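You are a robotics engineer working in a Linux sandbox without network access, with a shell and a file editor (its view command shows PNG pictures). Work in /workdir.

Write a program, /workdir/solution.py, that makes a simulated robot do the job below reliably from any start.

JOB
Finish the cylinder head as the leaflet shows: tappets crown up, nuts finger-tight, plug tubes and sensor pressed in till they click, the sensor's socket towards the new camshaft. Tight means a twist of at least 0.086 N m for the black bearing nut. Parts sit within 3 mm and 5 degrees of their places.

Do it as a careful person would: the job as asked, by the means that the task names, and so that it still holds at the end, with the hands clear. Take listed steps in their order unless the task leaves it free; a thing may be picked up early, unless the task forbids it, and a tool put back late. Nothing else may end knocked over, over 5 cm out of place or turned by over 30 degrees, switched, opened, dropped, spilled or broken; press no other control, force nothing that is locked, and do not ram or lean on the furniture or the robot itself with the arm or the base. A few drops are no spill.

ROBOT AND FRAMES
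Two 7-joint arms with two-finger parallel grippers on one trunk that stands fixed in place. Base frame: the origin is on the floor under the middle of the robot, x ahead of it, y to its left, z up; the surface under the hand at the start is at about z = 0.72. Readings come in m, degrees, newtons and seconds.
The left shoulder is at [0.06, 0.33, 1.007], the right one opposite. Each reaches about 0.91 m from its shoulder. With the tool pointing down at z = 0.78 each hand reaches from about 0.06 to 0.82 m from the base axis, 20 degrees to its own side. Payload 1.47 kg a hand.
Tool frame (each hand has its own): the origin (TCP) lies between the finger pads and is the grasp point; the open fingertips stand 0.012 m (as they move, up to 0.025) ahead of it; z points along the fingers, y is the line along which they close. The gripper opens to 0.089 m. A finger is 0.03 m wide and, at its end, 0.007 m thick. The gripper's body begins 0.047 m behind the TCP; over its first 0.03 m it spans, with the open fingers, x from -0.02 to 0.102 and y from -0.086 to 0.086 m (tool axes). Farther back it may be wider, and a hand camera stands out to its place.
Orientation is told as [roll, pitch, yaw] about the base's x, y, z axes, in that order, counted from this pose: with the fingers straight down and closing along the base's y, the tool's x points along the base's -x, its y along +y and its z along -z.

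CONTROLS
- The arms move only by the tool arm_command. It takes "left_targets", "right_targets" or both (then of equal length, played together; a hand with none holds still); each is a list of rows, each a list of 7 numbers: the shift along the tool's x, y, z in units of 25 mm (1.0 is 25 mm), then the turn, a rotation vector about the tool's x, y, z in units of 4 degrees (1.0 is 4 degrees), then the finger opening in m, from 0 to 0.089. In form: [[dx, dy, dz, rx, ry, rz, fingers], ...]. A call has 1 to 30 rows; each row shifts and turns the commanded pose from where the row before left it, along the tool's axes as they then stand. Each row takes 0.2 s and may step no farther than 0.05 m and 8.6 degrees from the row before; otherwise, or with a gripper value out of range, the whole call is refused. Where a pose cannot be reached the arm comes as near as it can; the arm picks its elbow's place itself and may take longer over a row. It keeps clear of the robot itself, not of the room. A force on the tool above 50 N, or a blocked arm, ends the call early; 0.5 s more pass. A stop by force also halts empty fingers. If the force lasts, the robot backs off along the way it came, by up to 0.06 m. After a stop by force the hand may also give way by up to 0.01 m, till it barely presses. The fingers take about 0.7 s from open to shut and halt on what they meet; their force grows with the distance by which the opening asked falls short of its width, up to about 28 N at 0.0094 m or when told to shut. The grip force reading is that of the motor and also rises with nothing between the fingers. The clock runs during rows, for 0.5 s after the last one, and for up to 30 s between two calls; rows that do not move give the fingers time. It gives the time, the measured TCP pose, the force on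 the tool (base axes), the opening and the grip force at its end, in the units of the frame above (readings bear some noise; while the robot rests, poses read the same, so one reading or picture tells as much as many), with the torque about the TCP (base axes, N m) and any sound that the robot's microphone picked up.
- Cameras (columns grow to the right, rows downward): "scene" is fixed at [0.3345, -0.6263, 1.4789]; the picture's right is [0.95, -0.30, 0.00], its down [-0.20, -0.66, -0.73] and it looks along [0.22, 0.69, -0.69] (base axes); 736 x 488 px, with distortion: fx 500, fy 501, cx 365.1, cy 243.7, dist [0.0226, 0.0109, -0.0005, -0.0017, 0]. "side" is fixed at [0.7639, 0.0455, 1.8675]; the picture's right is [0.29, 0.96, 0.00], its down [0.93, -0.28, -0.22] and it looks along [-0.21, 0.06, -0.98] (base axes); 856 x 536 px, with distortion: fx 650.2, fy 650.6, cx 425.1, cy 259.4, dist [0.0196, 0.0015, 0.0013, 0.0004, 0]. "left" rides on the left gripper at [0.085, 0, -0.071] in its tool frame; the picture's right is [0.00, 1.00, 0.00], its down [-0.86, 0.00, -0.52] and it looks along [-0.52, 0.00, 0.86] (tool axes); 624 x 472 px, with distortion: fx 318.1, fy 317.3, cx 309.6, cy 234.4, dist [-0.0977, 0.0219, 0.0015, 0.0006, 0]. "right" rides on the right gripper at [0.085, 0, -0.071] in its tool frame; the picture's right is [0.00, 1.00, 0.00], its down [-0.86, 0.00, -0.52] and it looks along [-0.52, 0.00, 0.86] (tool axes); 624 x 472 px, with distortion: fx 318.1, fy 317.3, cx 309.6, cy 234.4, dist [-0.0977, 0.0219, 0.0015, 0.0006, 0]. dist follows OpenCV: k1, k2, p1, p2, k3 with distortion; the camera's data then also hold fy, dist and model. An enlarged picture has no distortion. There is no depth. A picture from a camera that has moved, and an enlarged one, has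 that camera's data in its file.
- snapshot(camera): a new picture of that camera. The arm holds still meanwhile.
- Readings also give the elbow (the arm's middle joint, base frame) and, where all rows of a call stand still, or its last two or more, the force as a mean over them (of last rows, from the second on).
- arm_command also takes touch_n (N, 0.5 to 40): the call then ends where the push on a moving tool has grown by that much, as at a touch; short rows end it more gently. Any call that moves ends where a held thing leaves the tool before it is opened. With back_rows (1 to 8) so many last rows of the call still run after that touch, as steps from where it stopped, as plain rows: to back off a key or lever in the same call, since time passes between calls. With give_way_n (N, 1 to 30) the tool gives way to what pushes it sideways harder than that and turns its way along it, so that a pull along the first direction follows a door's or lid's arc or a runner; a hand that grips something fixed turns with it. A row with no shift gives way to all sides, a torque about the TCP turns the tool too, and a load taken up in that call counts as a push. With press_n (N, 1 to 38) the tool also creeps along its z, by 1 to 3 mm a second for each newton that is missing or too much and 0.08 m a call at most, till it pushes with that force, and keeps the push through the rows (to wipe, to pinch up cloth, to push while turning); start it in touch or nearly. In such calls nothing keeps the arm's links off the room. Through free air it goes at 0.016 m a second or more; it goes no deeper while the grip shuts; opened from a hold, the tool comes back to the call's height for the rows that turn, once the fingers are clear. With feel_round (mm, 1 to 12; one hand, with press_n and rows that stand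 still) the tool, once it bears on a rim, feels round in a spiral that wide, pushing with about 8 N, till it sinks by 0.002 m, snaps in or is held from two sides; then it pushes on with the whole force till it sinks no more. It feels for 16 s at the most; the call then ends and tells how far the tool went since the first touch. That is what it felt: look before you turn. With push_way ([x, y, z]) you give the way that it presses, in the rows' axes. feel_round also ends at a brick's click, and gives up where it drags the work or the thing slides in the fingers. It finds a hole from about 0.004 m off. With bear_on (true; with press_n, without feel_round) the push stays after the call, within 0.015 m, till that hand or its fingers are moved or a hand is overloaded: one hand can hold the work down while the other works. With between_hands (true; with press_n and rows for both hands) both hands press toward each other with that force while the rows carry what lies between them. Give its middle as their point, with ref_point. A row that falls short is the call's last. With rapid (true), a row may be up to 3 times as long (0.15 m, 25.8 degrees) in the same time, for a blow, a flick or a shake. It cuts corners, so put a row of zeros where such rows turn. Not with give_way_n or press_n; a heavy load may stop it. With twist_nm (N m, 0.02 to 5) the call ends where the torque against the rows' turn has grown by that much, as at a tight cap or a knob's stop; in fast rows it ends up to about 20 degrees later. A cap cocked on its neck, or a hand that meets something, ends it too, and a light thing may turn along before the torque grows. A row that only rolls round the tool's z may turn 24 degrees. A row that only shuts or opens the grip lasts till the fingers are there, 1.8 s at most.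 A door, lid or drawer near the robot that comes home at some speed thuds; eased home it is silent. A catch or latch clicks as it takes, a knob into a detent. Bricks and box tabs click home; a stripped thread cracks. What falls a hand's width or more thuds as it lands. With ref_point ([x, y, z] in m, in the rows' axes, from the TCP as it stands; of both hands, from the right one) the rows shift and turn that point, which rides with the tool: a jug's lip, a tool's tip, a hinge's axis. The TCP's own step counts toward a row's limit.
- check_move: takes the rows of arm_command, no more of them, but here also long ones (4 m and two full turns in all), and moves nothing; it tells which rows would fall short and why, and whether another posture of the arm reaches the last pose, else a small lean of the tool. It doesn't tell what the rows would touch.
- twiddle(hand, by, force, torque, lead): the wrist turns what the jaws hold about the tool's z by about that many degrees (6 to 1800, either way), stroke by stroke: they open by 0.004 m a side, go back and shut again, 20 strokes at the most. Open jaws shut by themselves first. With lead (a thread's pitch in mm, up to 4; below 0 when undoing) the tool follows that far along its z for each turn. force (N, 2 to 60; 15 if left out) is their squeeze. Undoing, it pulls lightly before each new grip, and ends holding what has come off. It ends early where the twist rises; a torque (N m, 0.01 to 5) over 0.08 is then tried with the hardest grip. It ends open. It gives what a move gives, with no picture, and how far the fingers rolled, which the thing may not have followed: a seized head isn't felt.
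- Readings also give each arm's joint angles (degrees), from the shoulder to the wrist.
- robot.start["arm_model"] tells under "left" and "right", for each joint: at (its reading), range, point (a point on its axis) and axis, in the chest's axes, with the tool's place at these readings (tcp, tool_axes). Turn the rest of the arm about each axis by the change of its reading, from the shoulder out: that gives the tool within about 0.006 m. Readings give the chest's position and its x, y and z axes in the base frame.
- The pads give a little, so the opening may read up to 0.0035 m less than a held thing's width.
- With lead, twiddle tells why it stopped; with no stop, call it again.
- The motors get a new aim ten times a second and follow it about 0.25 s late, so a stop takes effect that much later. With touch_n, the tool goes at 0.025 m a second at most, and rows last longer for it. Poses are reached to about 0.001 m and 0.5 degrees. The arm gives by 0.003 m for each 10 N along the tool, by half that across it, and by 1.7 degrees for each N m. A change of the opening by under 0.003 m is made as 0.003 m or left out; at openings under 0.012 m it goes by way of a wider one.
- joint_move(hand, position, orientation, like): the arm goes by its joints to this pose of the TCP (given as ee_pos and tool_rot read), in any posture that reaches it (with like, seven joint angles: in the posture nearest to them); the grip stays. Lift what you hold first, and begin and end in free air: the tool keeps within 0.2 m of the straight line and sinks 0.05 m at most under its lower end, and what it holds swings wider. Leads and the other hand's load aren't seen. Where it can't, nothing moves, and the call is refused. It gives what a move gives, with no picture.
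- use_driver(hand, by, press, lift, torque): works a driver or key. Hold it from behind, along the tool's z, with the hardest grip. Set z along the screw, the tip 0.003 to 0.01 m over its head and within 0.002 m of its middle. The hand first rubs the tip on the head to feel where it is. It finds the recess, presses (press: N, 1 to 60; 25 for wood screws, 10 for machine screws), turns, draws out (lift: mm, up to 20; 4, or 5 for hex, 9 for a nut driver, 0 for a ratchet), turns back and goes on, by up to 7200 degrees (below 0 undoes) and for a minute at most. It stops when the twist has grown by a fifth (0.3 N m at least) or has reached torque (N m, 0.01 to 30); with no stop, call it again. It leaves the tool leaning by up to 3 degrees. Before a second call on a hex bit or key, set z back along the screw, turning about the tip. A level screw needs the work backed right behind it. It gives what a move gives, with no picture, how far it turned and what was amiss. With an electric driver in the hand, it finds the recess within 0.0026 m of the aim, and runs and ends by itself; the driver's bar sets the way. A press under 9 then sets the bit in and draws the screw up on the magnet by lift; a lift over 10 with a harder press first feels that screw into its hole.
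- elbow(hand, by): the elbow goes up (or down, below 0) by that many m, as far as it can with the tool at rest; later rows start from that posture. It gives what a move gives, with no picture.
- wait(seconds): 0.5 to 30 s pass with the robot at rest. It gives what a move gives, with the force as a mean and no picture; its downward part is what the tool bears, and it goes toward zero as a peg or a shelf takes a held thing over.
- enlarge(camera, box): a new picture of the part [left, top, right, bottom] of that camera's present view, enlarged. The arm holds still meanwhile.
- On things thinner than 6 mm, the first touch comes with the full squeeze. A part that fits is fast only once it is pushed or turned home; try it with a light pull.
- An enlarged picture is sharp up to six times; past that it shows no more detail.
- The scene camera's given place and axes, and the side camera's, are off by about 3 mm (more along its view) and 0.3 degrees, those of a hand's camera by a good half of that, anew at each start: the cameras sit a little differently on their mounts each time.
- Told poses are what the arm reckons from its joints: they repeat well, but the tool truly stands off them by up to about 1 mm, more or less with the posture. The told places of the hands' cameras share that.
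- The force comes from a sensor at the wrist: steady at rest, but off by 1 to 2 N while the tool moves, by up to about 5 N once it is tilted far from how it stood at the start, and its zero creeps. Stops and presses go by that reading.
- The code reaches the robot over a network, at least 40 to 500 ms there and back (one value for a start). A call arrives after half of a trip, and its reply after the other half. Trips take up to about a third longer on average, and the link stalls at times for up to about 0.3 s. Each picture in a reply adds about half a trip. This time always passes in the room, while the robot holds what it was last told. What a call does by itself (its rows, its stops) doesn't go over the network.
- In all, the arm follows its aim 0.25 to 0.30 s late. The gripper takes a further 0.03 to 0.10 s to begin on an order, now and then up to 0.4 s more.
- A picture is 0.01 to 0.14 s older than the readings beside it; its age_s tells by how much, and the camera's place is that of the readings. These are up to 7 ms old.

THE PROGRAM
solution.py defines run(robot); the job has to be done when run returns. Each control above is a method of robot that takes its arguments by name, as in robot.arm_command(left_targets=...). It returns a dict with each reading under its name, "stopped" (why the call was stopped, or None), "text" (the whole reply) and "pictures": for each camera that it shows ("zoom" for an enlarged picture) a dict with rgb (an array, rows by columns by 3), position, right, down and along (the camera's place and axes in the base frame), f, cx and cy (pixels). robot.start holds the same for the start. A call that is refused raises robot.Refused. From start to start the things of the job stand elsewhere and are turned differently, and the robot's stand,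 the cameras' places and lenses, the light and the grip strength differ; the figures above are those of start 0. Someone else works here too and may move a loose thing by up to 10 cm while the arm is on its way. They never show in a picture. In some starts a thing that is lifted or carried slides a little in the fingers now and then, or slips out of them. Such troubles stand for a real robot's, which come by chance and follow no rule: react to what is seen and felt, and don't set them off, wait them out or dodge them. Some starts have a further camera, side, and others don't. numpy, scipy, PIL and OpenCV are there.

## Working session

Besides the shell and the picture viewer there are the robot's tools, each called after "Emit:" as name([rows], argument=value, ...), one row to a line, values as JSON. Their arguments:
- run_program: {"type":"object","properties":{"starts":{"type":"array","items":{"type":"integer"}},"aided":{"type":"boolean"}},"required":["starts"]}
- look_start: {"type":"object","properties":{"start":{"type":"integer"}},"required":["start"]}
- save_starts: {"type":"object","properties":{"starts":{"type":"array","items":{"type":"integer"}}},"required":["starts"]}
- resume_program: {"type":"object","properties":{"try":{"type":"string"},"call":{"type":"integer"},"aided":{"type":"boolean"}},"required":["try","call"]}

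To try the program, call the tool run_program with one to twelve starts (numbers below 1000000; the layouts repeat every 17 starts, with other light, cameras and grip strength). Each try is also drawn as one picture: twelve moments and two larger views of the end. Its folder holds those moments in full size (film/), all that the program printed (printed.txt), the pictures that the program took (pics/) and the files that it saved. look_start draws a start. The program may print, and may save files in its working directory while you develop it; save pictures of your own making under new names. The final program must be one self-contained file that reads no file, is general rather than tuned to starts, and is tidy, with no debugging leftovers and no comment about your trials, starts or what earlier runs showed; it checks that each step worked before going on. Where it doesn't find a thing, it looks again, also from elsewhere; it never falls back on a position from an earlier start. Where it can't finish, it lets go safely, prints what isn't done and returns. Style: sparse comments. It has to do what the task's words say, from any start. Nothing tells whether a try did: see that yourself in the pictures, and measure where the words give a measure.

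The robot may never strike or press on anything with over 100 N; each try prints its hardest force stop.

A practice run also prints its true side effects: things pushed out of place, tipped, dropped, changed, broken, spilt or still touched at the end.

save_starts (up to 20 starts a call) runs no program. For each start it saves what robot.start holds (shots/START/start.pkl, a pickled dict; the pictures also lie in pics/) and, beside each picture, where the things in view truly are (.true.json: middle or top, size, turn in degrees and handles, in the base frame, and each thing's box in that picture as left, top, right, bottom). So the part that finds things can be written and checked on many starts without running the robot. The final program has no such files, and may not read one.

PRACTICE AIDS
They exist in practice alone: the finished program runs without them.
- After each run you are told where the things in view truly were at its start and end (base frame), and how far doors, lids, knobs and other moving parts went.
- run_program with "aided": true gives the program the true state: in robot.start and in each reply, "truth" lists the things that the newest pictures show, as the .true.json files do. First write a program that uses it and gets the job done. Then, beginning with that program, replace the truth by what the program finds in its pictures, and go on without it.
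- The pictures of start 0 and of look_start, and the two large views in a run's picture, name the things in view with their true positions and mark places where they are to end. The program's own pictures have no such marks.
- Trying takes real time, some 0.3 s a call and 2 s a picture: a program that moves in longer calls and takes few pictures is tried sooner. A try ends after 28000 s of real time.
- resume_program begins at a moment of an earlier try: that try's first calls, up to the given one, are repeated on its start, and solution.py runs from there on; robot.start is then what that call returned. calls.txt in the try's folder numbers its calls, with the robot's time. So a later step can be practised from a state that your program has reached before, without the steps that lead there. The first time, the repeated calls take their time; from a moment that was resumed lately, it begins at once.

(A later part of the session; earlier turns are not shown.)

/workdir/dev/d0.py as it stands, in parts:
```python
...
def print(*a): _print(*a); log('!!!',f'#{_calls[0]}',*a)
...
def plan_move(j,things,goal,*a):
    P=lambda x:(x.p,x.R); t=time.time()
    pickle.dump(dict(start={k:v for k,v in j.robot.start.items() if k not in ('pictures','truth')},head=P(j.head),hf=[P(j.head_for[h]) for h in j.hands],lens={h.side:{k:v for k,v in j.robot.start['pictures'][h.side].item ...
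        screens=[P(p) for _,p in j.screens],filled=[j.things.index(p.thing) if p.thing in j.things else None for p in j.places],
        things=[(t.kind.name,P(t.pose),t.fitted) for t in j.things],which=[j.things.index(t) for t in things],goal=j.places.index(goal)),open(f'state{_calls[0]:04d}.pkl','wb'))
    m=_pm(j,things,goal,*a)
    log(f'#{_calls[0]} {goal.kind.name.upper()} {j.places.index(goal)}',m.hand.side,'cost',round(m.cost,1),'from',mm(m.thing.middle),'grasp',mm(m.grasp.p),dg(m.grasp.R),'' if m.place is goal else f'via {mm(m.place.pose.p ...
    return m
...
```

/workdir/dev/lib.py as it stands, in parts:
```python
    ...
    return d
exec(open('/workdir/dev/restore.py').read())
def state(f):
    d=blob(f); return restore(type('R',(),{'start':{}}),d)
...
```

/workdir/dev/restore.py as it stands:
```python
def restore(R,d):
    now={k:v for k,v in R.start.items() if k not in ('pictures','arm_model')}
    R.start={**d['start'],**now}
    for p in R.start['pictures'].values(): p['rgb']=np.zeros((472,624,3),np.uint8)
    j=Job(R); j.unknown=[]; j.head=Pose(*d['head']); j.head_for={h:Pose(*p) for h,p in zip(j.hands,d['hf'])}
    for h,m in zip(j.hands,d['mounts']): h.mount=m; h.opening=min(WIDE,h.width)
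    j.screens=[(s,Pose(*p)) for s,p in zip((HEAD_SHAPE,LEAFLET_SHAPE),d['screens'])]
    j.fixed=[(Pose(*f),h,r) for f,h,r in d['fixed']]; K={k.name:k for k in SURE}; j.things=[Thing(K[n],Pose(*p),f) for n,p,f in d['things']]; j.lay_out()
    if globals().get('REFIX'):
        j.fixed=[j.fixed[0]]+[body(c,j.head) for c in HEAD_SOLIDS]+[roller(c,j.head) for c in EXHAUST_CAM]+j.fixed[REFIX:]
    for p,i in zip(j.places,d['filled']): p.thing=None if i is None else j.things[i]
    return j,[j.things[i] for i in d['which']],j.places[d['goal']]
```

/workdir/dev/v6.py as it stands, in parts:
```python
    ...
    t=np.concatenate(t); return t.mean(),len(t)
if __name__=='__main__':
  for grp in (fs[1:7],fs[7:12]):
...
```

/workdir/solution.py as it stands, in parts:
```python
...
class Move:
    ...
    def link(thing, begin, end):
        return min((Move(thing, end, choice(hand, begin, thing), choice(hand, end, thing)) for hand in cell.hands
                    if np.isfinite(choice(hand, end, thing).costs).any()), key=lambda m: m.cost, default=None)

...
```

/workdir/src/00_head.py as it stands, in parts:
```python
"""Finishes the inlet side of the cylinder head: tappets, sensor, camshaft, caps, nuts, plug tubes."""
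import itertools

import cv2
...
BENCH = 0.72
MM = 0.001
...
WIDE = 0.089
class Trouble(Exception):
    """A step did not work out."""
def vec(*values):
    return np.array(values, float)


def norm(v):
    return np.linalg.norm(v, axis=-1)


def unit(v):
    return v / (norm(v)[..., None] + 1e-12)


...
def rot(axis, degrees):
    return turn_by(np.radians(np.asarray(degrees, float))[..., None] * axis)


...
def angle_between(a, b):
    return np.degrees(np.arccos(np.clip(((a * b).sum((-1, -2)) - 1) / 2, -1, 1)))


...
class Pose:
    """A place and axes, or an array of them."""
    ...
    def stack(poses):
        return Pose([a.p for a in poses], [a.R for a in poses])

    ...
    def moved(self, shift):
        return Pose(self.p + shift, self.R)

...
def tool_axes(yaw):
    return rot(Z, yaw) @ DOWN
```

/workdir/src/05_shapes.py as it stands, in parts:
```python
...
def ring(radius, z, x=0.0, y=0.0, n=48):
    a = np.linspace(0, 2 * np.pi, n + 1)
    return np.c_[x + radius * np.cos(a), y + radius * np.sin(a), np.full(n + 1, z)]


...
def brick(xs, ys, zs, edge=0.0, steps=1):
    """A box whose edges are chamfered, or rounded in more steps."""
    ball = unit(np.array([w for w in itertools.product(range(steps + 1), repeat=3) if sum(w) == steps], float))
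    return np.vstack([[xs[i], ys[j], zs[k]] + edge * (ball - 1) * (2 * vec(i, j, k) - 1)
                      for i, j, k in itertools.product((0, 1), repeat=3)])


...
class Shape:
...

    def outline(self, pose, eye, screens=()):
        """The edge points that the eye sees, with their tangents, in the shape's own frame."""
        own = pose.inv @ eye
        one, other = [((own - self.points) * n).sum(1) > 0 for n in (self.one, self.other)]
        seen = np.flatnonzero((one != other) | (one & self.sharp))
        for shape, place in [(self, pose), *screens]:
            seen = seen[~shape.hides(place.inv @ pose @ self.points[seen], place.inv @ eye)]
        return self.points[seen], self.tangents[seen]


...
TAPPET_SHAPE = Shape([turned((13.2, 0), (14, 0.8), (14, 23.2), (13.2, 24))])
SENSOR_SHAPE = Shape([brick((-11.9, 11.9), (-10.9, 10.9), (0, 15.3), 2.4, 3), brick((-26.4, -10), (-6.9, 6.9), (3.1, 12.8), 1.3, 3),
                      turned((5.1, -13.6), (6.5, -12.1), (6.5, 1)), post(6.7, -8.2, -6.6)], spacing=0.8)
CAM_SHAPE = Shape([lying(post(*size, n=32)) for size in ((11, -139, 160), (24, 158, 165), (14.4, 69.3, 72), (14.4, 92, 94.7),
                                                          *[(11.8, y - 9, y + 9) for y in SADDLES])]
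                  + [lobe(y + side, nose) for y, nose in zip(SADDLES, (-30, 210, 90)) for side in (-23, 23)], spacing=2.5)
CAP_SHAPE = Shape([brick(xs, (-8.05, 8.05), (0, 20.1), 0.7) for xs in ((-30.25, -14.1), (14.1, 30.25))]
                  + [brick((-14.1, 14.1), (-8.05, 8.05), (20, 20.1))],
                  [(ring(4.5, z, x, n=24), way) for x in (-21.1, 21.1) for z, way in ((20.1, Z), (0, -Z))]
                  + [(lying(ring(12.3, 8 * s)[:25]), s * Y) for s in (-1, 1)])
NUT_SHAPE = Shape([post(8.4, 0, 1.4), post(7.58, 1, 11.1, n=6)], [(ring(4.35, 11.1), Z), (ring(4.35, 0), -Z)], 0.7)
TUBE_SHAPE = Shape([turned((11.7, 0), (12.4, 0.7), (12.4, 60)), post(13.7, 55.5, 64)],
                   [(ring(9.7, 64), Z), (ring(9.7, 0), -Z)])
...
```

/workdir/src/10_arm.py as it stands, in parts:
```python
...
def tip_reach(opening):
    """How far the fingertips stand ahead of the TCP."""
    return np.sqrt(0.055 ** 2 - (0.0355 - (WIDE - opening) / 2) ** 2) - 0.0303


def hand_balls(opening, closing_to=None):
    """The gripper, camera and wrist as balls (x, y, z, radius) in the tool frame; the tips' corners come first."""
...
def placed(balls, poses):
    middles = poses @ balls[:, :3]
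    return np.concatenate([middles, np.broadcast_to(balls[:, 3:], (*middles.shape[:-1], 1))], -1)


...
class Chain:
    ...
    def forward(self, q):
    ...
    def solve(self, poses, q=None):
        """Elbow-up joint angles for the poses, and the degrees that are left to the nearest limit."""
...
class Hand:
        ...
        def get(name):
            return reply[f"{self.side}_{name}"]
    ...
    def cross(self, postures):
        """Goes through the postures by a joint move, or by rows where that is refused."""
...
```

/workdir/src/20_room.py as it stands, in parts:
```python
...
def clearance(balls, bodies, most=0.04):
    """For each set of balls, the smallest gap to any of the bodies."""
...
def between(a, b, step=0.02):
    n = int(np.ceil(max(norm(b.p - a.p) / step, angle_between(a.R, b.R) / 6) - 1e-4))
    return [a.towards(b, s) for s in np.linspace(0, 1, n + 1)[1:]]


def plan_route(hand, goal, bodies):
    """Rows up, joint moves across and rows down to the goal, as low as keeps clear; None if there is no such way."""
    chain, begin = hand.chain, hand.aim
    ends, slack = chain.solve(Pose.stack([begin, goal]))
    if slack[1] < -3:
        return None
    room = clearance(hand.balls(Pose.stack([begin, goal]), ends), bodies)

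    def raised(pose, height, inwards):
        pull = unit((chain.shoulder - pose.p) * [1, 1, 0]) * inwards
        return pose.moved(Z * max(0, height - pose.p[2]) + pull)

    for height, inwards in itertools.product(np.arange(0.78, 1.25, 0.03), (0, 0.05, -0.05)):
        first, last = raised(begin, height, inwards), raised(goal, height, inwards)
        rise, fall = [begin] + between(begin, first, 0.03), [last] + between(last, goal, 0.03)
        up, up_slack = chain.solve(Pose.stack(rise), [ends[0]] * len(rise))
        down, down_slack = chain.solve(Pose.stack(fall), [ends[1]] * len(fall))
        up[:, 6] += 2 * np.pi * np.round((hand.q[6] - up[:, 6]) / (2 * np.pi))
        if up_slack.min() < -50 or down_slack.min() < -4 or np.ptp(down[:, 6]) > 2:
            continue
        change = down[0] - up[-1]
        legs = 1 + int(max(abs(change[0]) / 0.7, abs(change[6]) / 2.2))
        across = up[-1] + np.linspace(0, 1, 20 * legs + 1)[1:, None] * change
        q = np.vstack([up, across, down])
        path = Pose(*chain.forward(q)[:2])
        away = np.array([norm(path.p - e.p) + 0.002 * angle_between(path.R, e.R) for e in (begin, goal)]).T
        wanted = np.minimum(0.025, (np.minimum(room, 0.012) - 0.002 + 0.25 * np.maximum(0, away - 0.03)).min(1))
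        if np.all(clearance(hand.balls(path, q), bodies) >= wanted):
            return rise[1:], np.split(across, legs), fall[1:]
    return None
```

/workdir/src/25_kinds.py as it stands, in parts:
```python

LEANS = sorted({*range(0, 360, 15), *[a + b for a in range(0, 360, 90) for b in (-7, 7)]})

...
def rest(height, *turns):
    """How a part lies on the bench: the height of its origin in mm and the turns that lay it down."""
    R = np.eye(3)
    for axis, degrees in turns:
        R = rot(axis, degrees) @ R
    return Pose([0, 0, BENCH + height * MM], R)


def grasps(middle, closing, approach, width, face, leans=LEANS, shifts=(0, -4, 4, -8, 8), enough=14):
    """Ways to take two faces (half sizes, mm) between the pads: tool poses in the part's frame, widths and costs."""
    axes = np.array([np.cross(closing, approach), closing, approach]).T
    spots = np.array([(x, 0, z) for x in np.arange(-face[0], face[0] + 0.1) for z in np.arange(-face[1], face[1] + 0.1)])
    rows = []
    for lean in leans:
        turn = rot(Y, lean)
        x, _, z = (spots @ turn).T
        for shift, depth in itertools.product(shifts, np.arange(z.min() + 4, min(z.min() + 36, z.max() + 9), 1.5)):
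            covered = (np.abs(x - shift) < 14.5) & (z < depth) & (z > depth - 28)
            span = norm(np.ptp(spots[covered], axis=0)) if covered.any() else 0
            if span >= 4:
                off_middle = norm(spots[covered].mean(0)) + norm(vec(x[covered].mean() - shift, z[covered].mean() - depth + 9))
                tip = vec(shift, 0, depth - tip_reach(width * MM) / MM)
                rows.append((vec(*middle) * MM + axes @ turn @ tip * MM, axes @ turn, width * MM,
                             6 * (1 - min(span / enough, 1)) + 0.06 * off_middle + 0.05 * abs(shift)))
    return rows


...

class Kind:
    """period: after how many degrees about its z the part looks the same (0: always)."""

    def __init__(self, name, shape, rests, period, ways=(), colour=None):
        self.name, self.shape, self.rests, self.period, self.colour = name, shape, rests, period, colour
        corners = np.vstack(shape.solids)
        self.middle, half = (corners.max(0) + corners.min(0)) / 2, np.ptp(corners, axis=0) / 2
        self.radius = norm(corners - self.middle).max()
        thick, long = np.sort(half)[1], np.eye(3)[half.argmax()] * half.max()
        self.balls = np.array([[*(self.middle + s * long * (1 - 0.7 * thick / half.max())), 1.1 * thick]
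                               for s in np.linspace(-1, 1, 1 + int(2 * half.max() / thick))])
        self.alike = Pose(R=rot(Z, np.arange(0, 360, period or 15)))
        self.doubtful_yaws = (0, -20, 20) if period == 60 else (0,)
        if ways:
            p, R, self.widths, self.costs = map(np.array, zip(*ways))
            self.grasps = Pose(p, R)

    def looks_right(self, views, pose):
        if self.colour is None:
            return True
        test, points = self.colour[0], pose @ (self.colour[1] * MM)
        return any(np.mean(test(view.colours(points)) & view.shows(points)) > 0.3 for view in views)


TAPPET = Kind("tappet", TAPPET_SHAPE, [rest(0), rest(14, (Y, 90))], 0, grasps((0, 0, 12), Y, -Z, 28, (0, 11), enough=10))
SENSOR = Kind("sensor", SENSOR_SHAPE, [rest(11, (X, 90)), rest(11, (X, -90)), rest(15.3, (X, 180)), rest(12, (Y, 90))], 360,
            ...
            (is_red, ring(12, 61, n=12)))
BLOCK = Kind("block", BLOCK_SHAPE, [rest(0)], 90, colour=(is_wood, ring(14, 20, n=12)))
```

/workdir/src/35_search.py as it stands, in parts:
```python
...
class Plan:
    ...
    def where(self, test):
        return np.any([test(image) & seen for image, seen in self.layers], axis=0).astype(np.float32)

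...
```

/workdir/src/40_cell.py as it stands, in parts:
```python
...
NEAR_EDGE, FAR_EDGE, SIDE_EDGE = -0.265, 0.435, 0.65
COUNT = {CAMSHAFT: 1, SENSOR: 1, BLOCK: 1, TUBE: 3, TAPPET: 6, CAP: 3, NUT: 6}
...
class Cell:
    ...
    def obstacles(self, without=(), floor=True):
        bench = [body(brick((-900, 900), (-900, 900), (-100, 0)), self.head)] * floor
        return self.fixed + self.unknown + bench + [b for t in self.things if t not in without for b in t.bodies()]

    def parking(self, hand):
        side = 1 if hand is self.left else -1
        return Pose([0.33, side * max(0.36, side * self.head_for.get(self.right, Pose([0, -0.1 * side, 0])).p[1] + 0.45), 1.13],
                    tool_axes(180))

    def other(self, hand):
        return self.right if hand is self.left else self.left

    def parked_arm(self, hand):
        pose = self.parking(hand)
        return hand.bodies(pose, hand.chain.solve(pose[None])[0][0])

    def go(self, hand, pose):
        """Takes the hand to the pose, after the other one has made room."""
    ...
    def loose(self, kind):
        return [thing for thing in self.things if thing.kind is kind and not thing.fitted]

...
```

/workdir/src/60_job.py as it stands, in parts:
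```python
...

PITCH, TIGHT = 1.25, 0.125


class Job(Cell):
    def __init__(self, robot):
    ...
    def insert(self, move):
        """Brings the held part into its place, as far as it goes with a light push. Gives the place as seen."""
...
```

```bash
cd /workdir; cat > /tmp/e.py <<'E'
import sys; sys.path.insert(0,'/workdir/dev'); from ed import *
sub(H,"import itertools\n","import copy\nimport itertools\n")
sub(S,'''    def outline(self''','''    def gap(self, balls):
        """For each set of balls, about the smallest gap to the solids."""
        return np.min([((balls[..., :3] @ planes[:, :3].T + planes[:, 3]).max(-1) - balls[..., 3]).min(-1)
                       for planes in self.hulls], axis=0)

    def outline(self''')
cut(RM,"def plan_route",None,'''def plan_route(hand, goal, bodies):
    """Rows up, joint moves across and rows down to the goal, as low as keeps clear; None if there is no such way."""
    chain, ends = hand.chain, Pose.stack([hand.aim, goal])
    postures, slack = chain.solve(ends)
    room = np.minimum(clearance(hand.balls(ends, postures), bodies), 0.012) - 0.002

    def clear(q):
        path = Pose(*chain.forward(q)[:2])
        away = np.array([norm(path.p - end.p) + 0.002 * angle_between(path.R, end.R) for end in ends]).T
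        wanted = np.minimum(0.025, (room + 0.25 * np.maximum(0, away - 0.03)).min(1))
        return np.all(clearance(hand.balls(path, q), bodies) >= wanted)

    def way_out(k, height):
        pose, up = ends[k], max(0, height - ends.p[k, 2])
        back = unit((chain.shoulder - pose.p) * [1, 1, 0])
        for first, inwards in ((0, 0), (0, 0.05), (0, -0.05), (0.04, 0.05), (0.04, 0.1), (0.07, 0.14)):
            knee, top = pose.moved(min(first, up) * Z), pose.moved(up * Z + inwards * back)
            poses = [pose] + between(pose, knee, 0.03) + between(knee, top, 0.03)
            q, left = chain.solve(Pose.stack(poses), [postures[k]] * len(poses))
            if k == 0:
                q[:, 6] += 2 * np.pi * np.round((hand.q[6] - q[:, 6]) / (2 * np.pi))
            if len(poses) == 1 or left[1:].min() > min(slack[k], 0) - 4 and np.ptp(q[:, 6]) < 2 and clear(q[1:]):
                return poses, q[-1]
        return None

    ways = [way_out(k, 0) for k in (0, 1)]
    for height, arch in itertools.product(np.arange(0.78, 1.2, 0.03) if slack[1] > -3 else (), (0, 0.3)):
        if not arch:
            ways = [way_out(k, height) or ways[k] for k in (0, 1)]
        (rise, first), (fall, last) = ways
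        legs = 1 + int(max(abs(last[0] - first[0]) / 0.7, abs(last[6] - first[6]) / 2.2))
        legs += legs % 2 * (arch > 0)
        shares = np.linspace(0, 1, 20 * legs + 1)[1:, None]
        across = first + shares * (last - first) - arch * (1 - np.abs(2 * shares - 1)) * np.eye(7)[1]
        if (not arch or height > 0.95) and clear(across):
            return rise[1:], np.split(across, legs), fall[-2::-1] if len(fall) > 1 else []
    return None
''')
cut(K,"def grasps(","class Kind",'''def grasps(middle, closing, approach, width, face, leans=LEANS, shifts=(0, -4, 4, -8, 8), enough=14, least=4, spare=()):
    """Ways to take two faces (half sizes, mm) between the pads, but not the spots to spare."""
    axes = np.array([np.cross(closing, approach), closing, approach]).T
    spots = np.array([(x, 0, z) for x in np.arange(-face[0], face[0] + 0.1) for z in np.arange(-face[1], face[1] + 0.1)])
    rows = []
    for lean in leans:
        turn = rot(Y, lean)
        (x, _, z), (spare_x, _, spare_z) = (spots @ turn).T, (np.reshape(spare, (-1, 3)) @ turn).T
        for shift, depth in itertools.product(shifts, np.arange(z.min() + 4, min(z.min() + 36, z.max() + 9), 1.5)):
            covered = (np.abs(x - shift) < 14.5) & (z < depth) & (z > depth - 28)
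            span = norm(np.ptp(spots[covered], axis=0)) if covered.any() else 0
            if span >= least and not np.any((np.abs(spare_x - shift) < 15.5) & (spare_z < depth)):
                off_middle = norm(spots[covered].mean(0)) + norm(vec(x[covered].mean() - shift, z[covered].mean() - depth + 9))
                tip = vec(shift, 0, depth - tip_reach(width * MM) / MM)
                rows.append((vec(*middle) * MM + axes @ turn @ tip * MM, axes @ turn, width * MM,
                             6 * (1 - min(span / enough, 1)) + 0.06 * off_middle + 0.05 * abs(shift)))
    return rows


class Grasps:
    """Tool poses in a part's frame, with their widths and costs."""

    def __init__(self, rows):
        p, R, self.widths, self.costs = map(np.array, zip(*rows))
        self.poses = Pose(p, R)


def clear_of_camshaft(rows):
    return [row for row in rows if CAM_SHAPE.gap(placed(hand_balls(row[2] + 0.006, row[2]), Pose(*row[:2])[None]))[0] > 0.001]


def lobe_grasps(roll, sign):
    """By the lobe at the camshaft's centre of mass."""
    closing, approach, nose = rot(Y, roll) @ X, rot(Y, roll) @ -Z, rot(Y, -210) @ (14 * X)
    out = max(14.7, 7.5 + abs(nose @ closing))
    down = nose @ approach * (out > 14.7)
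    middle = 23 * Y + np.sign(nose @ closing) * (out - 14.7) / 2 * closing + down / 2 * approach
    rows = grasps(middle, sign * closing, approach, round(14.7 + out), (6, abs(down) / 2 + 3), (0, -15, 15), (-4, 4), 30, 11)
    return [(p, R, width, cost + 0.3 * abs(down)) for p, R, width, cost in rows[::2 if abs(down) > 8 else 1]]


def drag_grasps(pose):
    """By the shaft or the sprocket, for drawing a camshaft that lies at this pose along the bench."""
    rows, across = [], unit(np.cross(Y, pose.R[2]))
    for sign, roll in itertools.product((1, -1), (0, -10, 10, -20, 20)):
        closing, approach = rot(Y, roll) @ across, rot(Y, roll) @ np.cross(Y, across)
        for y, width in ((-128, 22), (-82, 24), (0, 24), (134, 22)):
            rows += grasps(y * Y, sign * closing, approach, width, (8, 1), range(-45, 46, 15), (0, -8, 8), 16, 16)[2::3]
        rows += grasps(161.5 * Y - 19 * approach, sign * Y, approach, 7, (6, 6), (0,), (0,), 16, 12)
    return Grasps(clear_of_camshaft(rows))


''')
cut(K,"class Kind","        corners = np.vstack(shape.solids)",'''class Kind:
    """period: after how many degrees about its z the part looks the same (0: always)."""

    def __init__(self, name, shape, rests, period, ways=(), colour=None, drop=0.0):
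        self.name, self.shape, self.rests, self.period, self.colour, self.drop = name, shape, rests, period, colour, drop
''')
cut(K,"        self.alike =","    def looks_right",'''        self.alike = self.seatings = Pose(R=rot(Z, np.arange(0, 360, period or 15)))
        self.doubtful_yaws = (0, -20, 20) if period == 60 else (0,)
        self.grasps = Grasps(ways) if ways else None

''')
cut(K,"TAPPET = Kind","BLOCK = Kind",'''TAPPET = Kind("tappet", TAPPET_SHAPE, [rest(0), rest(14, (Y, 90)), rest(24, (X, 180))], 0,
              grasps((0, 0, 12), Y, -Z, 28, (0, 11), enough=10), drop=0.005)
SENSOR = Kind("sensor", SENSOR_SHAPE, [rest(11, (X, 90)), rest(11, (X, -90)), rest(15.3, (X, 180)), rest(12, (Y, 90))], 360,
              [way for s in (1, -1) for way in grasps((0, 0, 7.6), s * Y, -Z, 22, (10, 6), enough=20)
               + grasps((-7.2, 0, 7.6), s * X, -Z, 38.4, (6, 4))
               + grasps((0, 0, 0.8), s * Z, Y, 29, (3, 3), range(0, 360, 15), (0, -8, 8), 20, 8)],
              (is_blue, brick((-24, -17), (-3, 3), (5, 10))))
CAMSHAFT = Kind("camshaft", CAM_SHAPE, [rest(20.3, (Y, roll), (X, 2.4)) for roll in (0, -120, -150, -180, -210, -240)], 360,
                clear_of_camshaft([way for sign in (1, -1) for roll in range(0, 360, 10) for way in lobe_grasps(roll, sign)]))
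CAMSHAFT.seatings = Pose(R=rot(Y, (0, 120, 240)))
CAP = Kind("bearing cap", CAP_SHAPE, [rest(0), rest(8, (X, 90)), rest(20.1, (X, 180))], 180,
           grasps((0, 0, 10), X, -Z, 60, (7, 9), enough=18) + grasps((0, 0, 10), Y, -Z, 16, (20, 9), enough=30), drop=0.008)
FLANGE = [(x, 0, 5.2) for x in (-5, 0, 5)]
NUT = Kind("nut", NUT_SHAPE, [rest(0), rest(8.2, (Z, 30), (Y, 101)), rest(11.1, (X, 180))], 60,
           grasps((0, 0, 7), Y, -Z, 13, (3, 4), enough=9, spare=FLANGE)
           + grasps((0, 0, 0.7), X, -Z, 16.8, (2, 2), range(0, 360, 15), (0, -6, 6, -10, 10), 20, 5.6), drop=0.015)
TUBE = Kind("plug tube", TUBE_SHAPE, [rest(12.4, (Y, 88.6)), rest(0), rest(64, (X, 180))], 0,
            grasps((0, 0, 34), Y, -Z, 25, (0, 30), enough=20) + grasps((0, 0, 32), Z, -X, 64, (8, 8), (0,)),
            (is_red, ring(12, 61, n=12)))
''')
E
python3 /tmp/e.py; cat > src/50_planning.py <<'E'


# ---------------------------------------------------------------- choosing grasps

class Place:
    """Where a part is to be put; entry is how far it goes in there, drop how far above it may be let go."""

    def __init__(self, kind, pose, entry=0.0, drop=0.0):
        self.kind, self.pose, self.entry, self.drop, self.thing = kind, pose, entry, drop, None
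        self.hover = max(entry + 0.02, BENCH + 0.145 - pose.p[2]) if entry else 0.06

    def holds(self, pose):
        turn = np.degrees(np.arccos(min(1, pose.R[2, 2]))) if self.kind.period < 180 else angle_between(pose.R, self.pose.R)
        return norm(pose.p - self.pose.p) < 0.003 and turn < 4.5


class Choice:
    """For each of the grasps of a thing: what it costs the hand at this pose, and the room that it leaves."""

    def __init__(self, cell, hand, thing, pose, ways, fitting=False):
        kind, bodies = thing.kind, cell.obstacles([thing], floor=False) + cell.parked_arm(cell.other(hand))
        turns = kind.seatings if fitting else kind.alike
        tools = (pose @ turns)[:, None] @ ways.poses[None]
        lean, cant = np.degrees(np.arccos(np.clip(-tools.R[..., 2, 2], -1, 1))), np.degrees(np.abs(tools.R[..., 2, 1]))
        costs = np.where((lean < (23 if fitting else 63)) & (cant < 23), (0.3 if fitting else 0.04) * lean + 0.2 * cant, np.inf)
        if fitting:
            costs += 4 * np.abs((cell.head.inv @ (tools.p + 0.085 * tools.R[..., 0]))[..., 1] - 0.04)
            costs += (kind is NUT) * 1000 * norm(ways.poses.p[:, :2]) + (kind is CAMSHAFT) * 3 * (turns.R[:, 2:, 2] < 0.9)
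        rooms = np.zeros(costs.shape)
        for width in np.unique(ways.widths):
            balls = hand_balls(width + 0.004, width)
            lowest = (tools.R[..., 2, :] @ balls[:8, :3].T).min(-1) + tools.p[..., 2] - BENCH
            costs[(ways.widths == width) & (lowest < 0.0018)] = np.inf
            chosen = np.isfinite(costs) & (ways.widths == width)
            if chosen.any():
                spheres = placed(balls, tools[chosen])
                rooms[chosen] = np.minimum(*[clearance(spheres + [0, 0, up, 0], bodies, 0.008) for up in (0, 0.012)])
                costs[chosen] += 300 * np.maximum(0, 0.004 - lowest[chosen])
                costs[chosen] += np.where((spheres[:, 8:, 2] - spheres[:, 8:, 3]).min(1) < BENCH + 0.001, np.inf, 0)
        costs += np.where(rooms < 0.0007, np.inf, (0.008 - rooms) ** 2 / 0.0035 ** 2)
        chosen = np.isfinite(costs)
        if chosen.any():
            keys = np.round(np.c_[tools.p[chosen] / 0.02, 20 * tools.R[chosen].reshape(-1, 9)]).astype(int)
            _, first, back = np.unique(keys, axis=0, return_index=True, return_inverse=True)
            low = tools[chosen][first]
            q, slack = hand.chain.solve(low)
            slack = np.minimum(slack, hand.chain.solve(low.moved(0.08 * Z), q)[1])
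            slack[clearance(hand.chain.balls(q), bodies) < 0.02] = -1
            roll = np.degrees(q[:, 6])
            roll = np.maximum(np.abs(roll), np.abs(roll + hand.chain.sign * FIRST_TURN * (fitting and kind is NUT)))
            costs[chosen] += np.where((slack < 2) | (roll > 167), np.inf,
                                      0.15 * np.maximum(0, 12 - slack) + 0.02 * np.maximum(0, roll - 100))[back.ravel()]
        costs += cell.doubt * (cell.dice.random() + cell.dice.random(costs.shape))
        best = costs.argmin(0), np.arange(costs.shape[1])
        self.hand, self.ways, self.costs, self.rooms, self.turns = hand, ways, costs[best], rooms[best], turns[best[0]]

    def opening(self, k):
        return min(WIDE, self.ways.widths[k] + 2 * np.clip(self.rooms[k] / 2 + 0.002, 0.0025, 0.006))

    def rule_out(self, k):
        poses = self.ways.poses
        self.costs[(angle_between(poses.R, poses.R[k]) < 10) & (norm(poses.p - poses.p[k]) < 0.012)] = np.inf


class Move:
    """One hand takes a thing by one grasp and puts it in a place."""

    def __init__(self, thing, place, begin, end):
        costs = begin.costs + end.costs + begin.ways.costs
        self.thing, self.place, self.begin, self.end, self.k = thing, place, begin, end, costs.argmin()
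        self.hand, self.cost = begin.hand, costs[self.k] + 6 * (place.drop > 0)
        self.drags = begin.ways is not thing.kind.grasps

    def prepare(self, cell):
        """Works out the details. False, and the grasp is ruled out, if the arm cannot come and go."""
        k, thing, hand = self.k, self.thing, copy.copy(self.hand)
        self.grasp, self.width = self.begin.ways.poses[k], self.begin.ways.widths[k]
        self.pick_turn, self.place_turn = self.begin.turns[k], self.end.turns[k]
        self.pick_opening, self.place_opening = self.begin.opening(k), self.end.opening(k)
        bodies = cell.obstacles([thing]) + cell.parked_arm(cell.other(self.hand))
        hand.aim, hand.grip = cell.parking(self.hand), self.grasp
        hand.q = hand.chain.solve(hand.aim[None])[0][0]
        for choice, pose, hover in ((self.begin, thing.pose, 0.05), (self.end, self.place.pose, self.place.hover)):
            tool = pose @ choice.turns[k] @ self.grasp
            hand.held, hand.opening, hand.width = None, choice.opening(k), self.width
            way = tool.moved(np.linspace(0.015, hover + 0.02, 8)[:, None] * Z)
            q, slack = hand.chain.solve(way)
            free = slack.min() > -3 and clearance(hand.balls(way, q), bodies).min() > 0
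            hand.held = None if self.drags else thing
            if not free or plan_route(hand, tool.moved(hover * Z), bodies) is None:
                choice.rule_out(k)
                return False
        return True


def stopovers(cell, thing):
    """Places on the way, for a change of grip or of hand."""
    kind, bodies = thing.kind, cell.obstacles([thing], floor=False)
    xs, ys = np.meshgrid(np.arange(NEAR_EDGE + 0.06, 0.15, 0.02), np.arange(-0.5, 0.5, 0.02))
    spots = cell.head @ np.c_[xs.ravel(), ys.ravel(), np.zeros(xs.size)] * [1, 1, 0]
    far = np.array([norm((spots - hand.chain.shoulder)[:, :2]) for hand in cell.hands])
    wishes = [far.max(0), np.abs(far.min(0) - 0.45) + 0.3 * norm((spots - thing.middle)[:, :2])]
    places = [Place(kind, Pose(block.pose @ (0.02 * Z), rot(Z, yaw)))
              for block in cell.loose(BLOCK) for yaw in range(0, 360, 45) if kind is SENSOR]
    for lie in kind.rests:
        upright = abs(lie.R[2, 2]) > 0.99 and kind is not CAMSHAFT
        for yaw in range(0, (kind.period or 1) if upright else 360, 45):
            pose = Pose(R=rot(Z, yaw)) @ lie
            poses = pose.moved(spots - (pose @ kind.middle) * [1, 1, 0])
            balls = placed(kind.balls, poses)
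            room = clearance(balls, bodies, 0.075)
            room[(cell.head.inv @ balls[..., :3])[..., 0].min(1) < NEAR_EDGE + 0.045] = 0
            for wish in wishes:
                costs = wish - 3 * room + 9 * (room < 0.02) + 2 * np.maximum(0, 0.34 - spots[:, 0])
                for _ in range(1 + upright):
                    k = costs.argmin()
                    places += [Place(kind, poses[k], drop=drop) for drop in sorted({0, kind.drop}) if room[k] >= 0.02]
                    costs[norm(spots - spots[k]) < 0.12] += 4
    return places


class Planner:
    """Finds the next move towards a goal."""

    def __init__(self, cell, goal):
        self.cell, self.goal, self.choices, self.places = cell, goal, {}, {}

    def choice(self, hand, thing, where):
        if (hand, where) not in self.choices:
            pose = where.pose.moved(getattr(where, "drop", 0) * Z)
            self.choices[hand, where] = Choice(self.cell, hand, thing, pose, thing.kind.grasps, where is self.goal)
        return self.choices[hand, where]

    def stopovers(self, thing):
        return self.places.get(thing) or self.places.setdefault(thing, stopovers(self.cell, thing))

    def links(self, thing, begin, ends):
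        """Moves from a thing or a place to the ends, each with the cost of all that is left to do."""
        for hand, (end, ahead) in itertools.product(self.cell.hands, ends.items()):
            if np.isfinite(self.choice(hand, thing, end).costs.min()):
                move = Move(thing, end, self.choice(hand, thing, begin), self.choice(hand, thing, end))
                if np.isfinite(move.cost):
                    yield move.cost + ahead, move

    def can_take(self, thing):
        return any(np.isfinite(self.choice(hand, thing, thing).costs.min()) for hand in self.cell.hands)

    def direct(self, things):
        return [link for thing in things for link in self.links(thing, thing, {self.goal: 0})]

    def by_stopovers(self, things):
        """With as few changes of grip on the bench as can be."""
        for thing in filter(self.can_take, things):
            ahead, places = {self.goal: 0}, self.stopovers(thing)
            for _ in range(3):
                takes = {place: min((cost for cost, _ in self.links(thing, place, ahead)), default=np.inf)
                         for place in places if not place.drop}
                costs = {place: cost for taken, cost in takes.items() if np.isfinite(cost)
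                         for place in places if np.array_equal(place.pose.p, taken.pose.p)
                         and np.array_equal(place.pose.R, taken.pose.R)}
                ahead = dict(sorted(costs.items(), key=lambda item: item[1])[:60])
                if links := list(self.links(thing, thing, ahead)):
                    return links
        return []

    def by_dragging(self, things):
        """Draws the camshaft lengthwise to where it can be taken up."""
        thing, cell, links = things[0], self.cell, []
        if thing.kind is CAMSHAFT and not self.choices.get("drags"):
            ways, bodies = drag_grasps(thing.pose), cell.obstacles([thing], floor=False)
            balls = np.array([(0, y, 0, 15) for y in range(-130, 141, 15)] + [(0, 161, 0, 22)]) * MM
            tight = min(0, clearance(placed(balls, thing.pose[None]), bodies)[0]) - 0.003
            for hand, sign in itertools.product(cell.hands, (1, -1)):
                begin = Choice(cell, hand, thing, thing.pose, ways)
                worst = begin.costs.copy()
                for way in np.arange(0.025, 0.34, 0.025):
                    place = Place(CAMSHAFT, thing.pose.moved(sign * way * unit(thing.pose.R[:, 1] * [1, 1, 0])))
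                    if np.isinf(worst.min()) or clearance(placed(balls, place.pose[None]), bodies)[0] < tight:
                        break
                    end = Choice(cell, hand, thing, place.pose, ways)
                    end.costs = worst = np.maximum(worst, end.costs)
                    taking = min((self.choice(h, thing, place).costs + CAMSHAFT.grasps.costs).min() for h in cell.hands)
                    links.append((2 * taking + 10 * way, place, begin, end))
            self.choices["drags"] = links
        moves = [(cost, Move(thing, *move)) for cost, *move in self.choices.get("drags", ())]
        return [(cost + move.cost, move) for cost, move in moves if np.isfinite(cost + move.cost)]

    def by_making_room(self, things):
        """Puts the nearest other part aside."""
        bodies = [b for thing in things for b in thing.bodies()]
        gaps = {other: clearance(placed(other.kind.balls, other.pose[None]), bodies, 0.065)[0] for other in self.cell.things
                if other.kind.grasps and not other.fitted and (len(things) > 1 or other not in things)}
        for other in sorted(gaps, key=gaps.get):
            if gaps[other] < 0.06 and self.can_take(other):
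                aside = {place: 0 for place in self.stopovers(other) if abs(place.pose.R[2, 2] - other.pose.R[2, 2]) < 0.2
                         and norm(place.pose.p - other.pose.p) > 0.05}
                if links := list(self.links(other, other, aside)):
                    return links
        return []


def plan_move(cell, things, goal):
    planner = Planner(cell, goal)
    for way in (planner.direct, planner.by_stopovers, planner.by_dragging, planner.by_making_room):
        for _ in range(25):
            move = min(way(things), key=lambda link: link[0], default=(0, None))[1]
            if move is None:
                break
            if move.prepare(cell):
                return move
    raise Trouble(f"no way to bring a {goal.kind.name} to its place")
E
cat > /tmp/e.py <<'E'
import sys; sys.path.insert(0,'/workdir/dev'); from ed import *
sub(K,"LEANS = sorted","PITCH, THREAD, FIRST_TURN, TIGHT = 1.25, 0.0075, 120, 0.125\nLEANS = sorted")
sub(J,"PITCH, TIGHT = 1.25, 0.125\n\n\n","")
cut(C,"    def parking(","    def other(",'''    def parking(self, hand):
        middle = self.head_for.get(self.right, Pose([0, -0.1, 0])).p[1]
        return Pose([0.33, max(0.36, middle + 0.45), 1.13] if hand is self.left else [0.27, -0.56, 1.13], tool_axes(180))

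''')
sub(D,"open(f'state{_calls[0]:04d}.pkl','wb')","open(f'state{j.places.index(goal):02d}_{_calls[0]:04d}.pkl','wb')")
E
python3 /tmp/e.py; cat > dev/pl.py <<'E'
# pl.py state [goal index] : plans the whole chain offline
from lib import *
def chain(j,goal):
    last=None
    for _ in range(7):
        t=time.time()
        try: m=plan_move(j,sorted(j.loose(goal.kind),key=lambda t:t is not last),goal)
        except Trouble as e: print('  FAIL',e,f'{time.time()-t:.0f}s'); return
        a,b=m.thing.pose@m.pick_turn@m.grasp,m.place.pose@m.place_turn@m.grasp; L=lambda p:round(np.degrees(np.arccos(-p.R[2,2])))
        print(f'  {m.thing.kind.name} {m.hand.side[0]} c{m.cost:.1f} w{m.width*1000:.0f} lean {L(a)}>{L(b)} room {m.begin.rooms[m.k]*1000:.0f}/{m.end.rooms[m.k]*1000:.0f}',(m.thing.middle*1000).round()[:2],'GOAL' if m.place is goal else f'{(m.place.pose.p*1000).round()} z{m.place.pose.R[2,2]:.1f} drop{m.place.drop} drag{int(m.drags)}',f'{time.time()-t:.0f}s')
        m.thing.pose=m.place.pose@m.place_turn; last=m.thing
        if m.place is goal: m.thing.fitted=True; goal.thing=m.thing; return
if __name__=='__main__':
    j,th,goal=state(sys.argv[1])
    for i in sys.argv[2:] or [j.places.index(goal)]: chain(j,j.places[int(i)])
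E
time python3 -c "
import sys; sys.path.insert(0,'dev')
from lib import *
print([(k.name,len(k.grasps.costs)) for k in COUNT if k.grasps])"; python3 dev/pl.py runs/025_start40/state0262.pkl 6 7 & python3 dev/pl.py $(ls runs/025_start36/state03[6-9]*.pkl | head -1) 7 > /tmp/o2; wait; cat /tmp/o2
```

```text
[('camshaft', 4208), ('sensor', 10216), ('plug tube', 2702), ('tappet', 2043), ('bearing cap', 6118), ('nut', 940)]
  sensor r c4.3 w29 lean 0>0 room 8/8 [ 596. -432.] [ 436. -589.  731.] z0.0 drop0 drag0 13s
  sensor r c10.2 w38 lean 60>30 room 8/2 [ 431. -583.] [ 567. -372.  740.] z1.0 drop0.0 drag0 13s
  sensor r c1.3 w22 lean 0>0 room 8/8 [ 562. -367.] GOAL 1s
  camshaft l c0.4 w24 lean 3>3 room 8/8 [286.   7.] [287.  45. 740.] z1.0 drop0.0 drag1 6s
  camshaft r c7.3 w34 lean 3>0 room 7/4 [287.  32.] GOAL 0s
  plug tube l c2.3 w64 lean 30>1 room 8/8 [774. 175.] [512. 208. 732.] z0.0 drop0 drag0 6s
  FAIL no way to bring a camshaft to its place 1s
real	0m4.379s
user	0m4.404s
sys	0m0.044s
```

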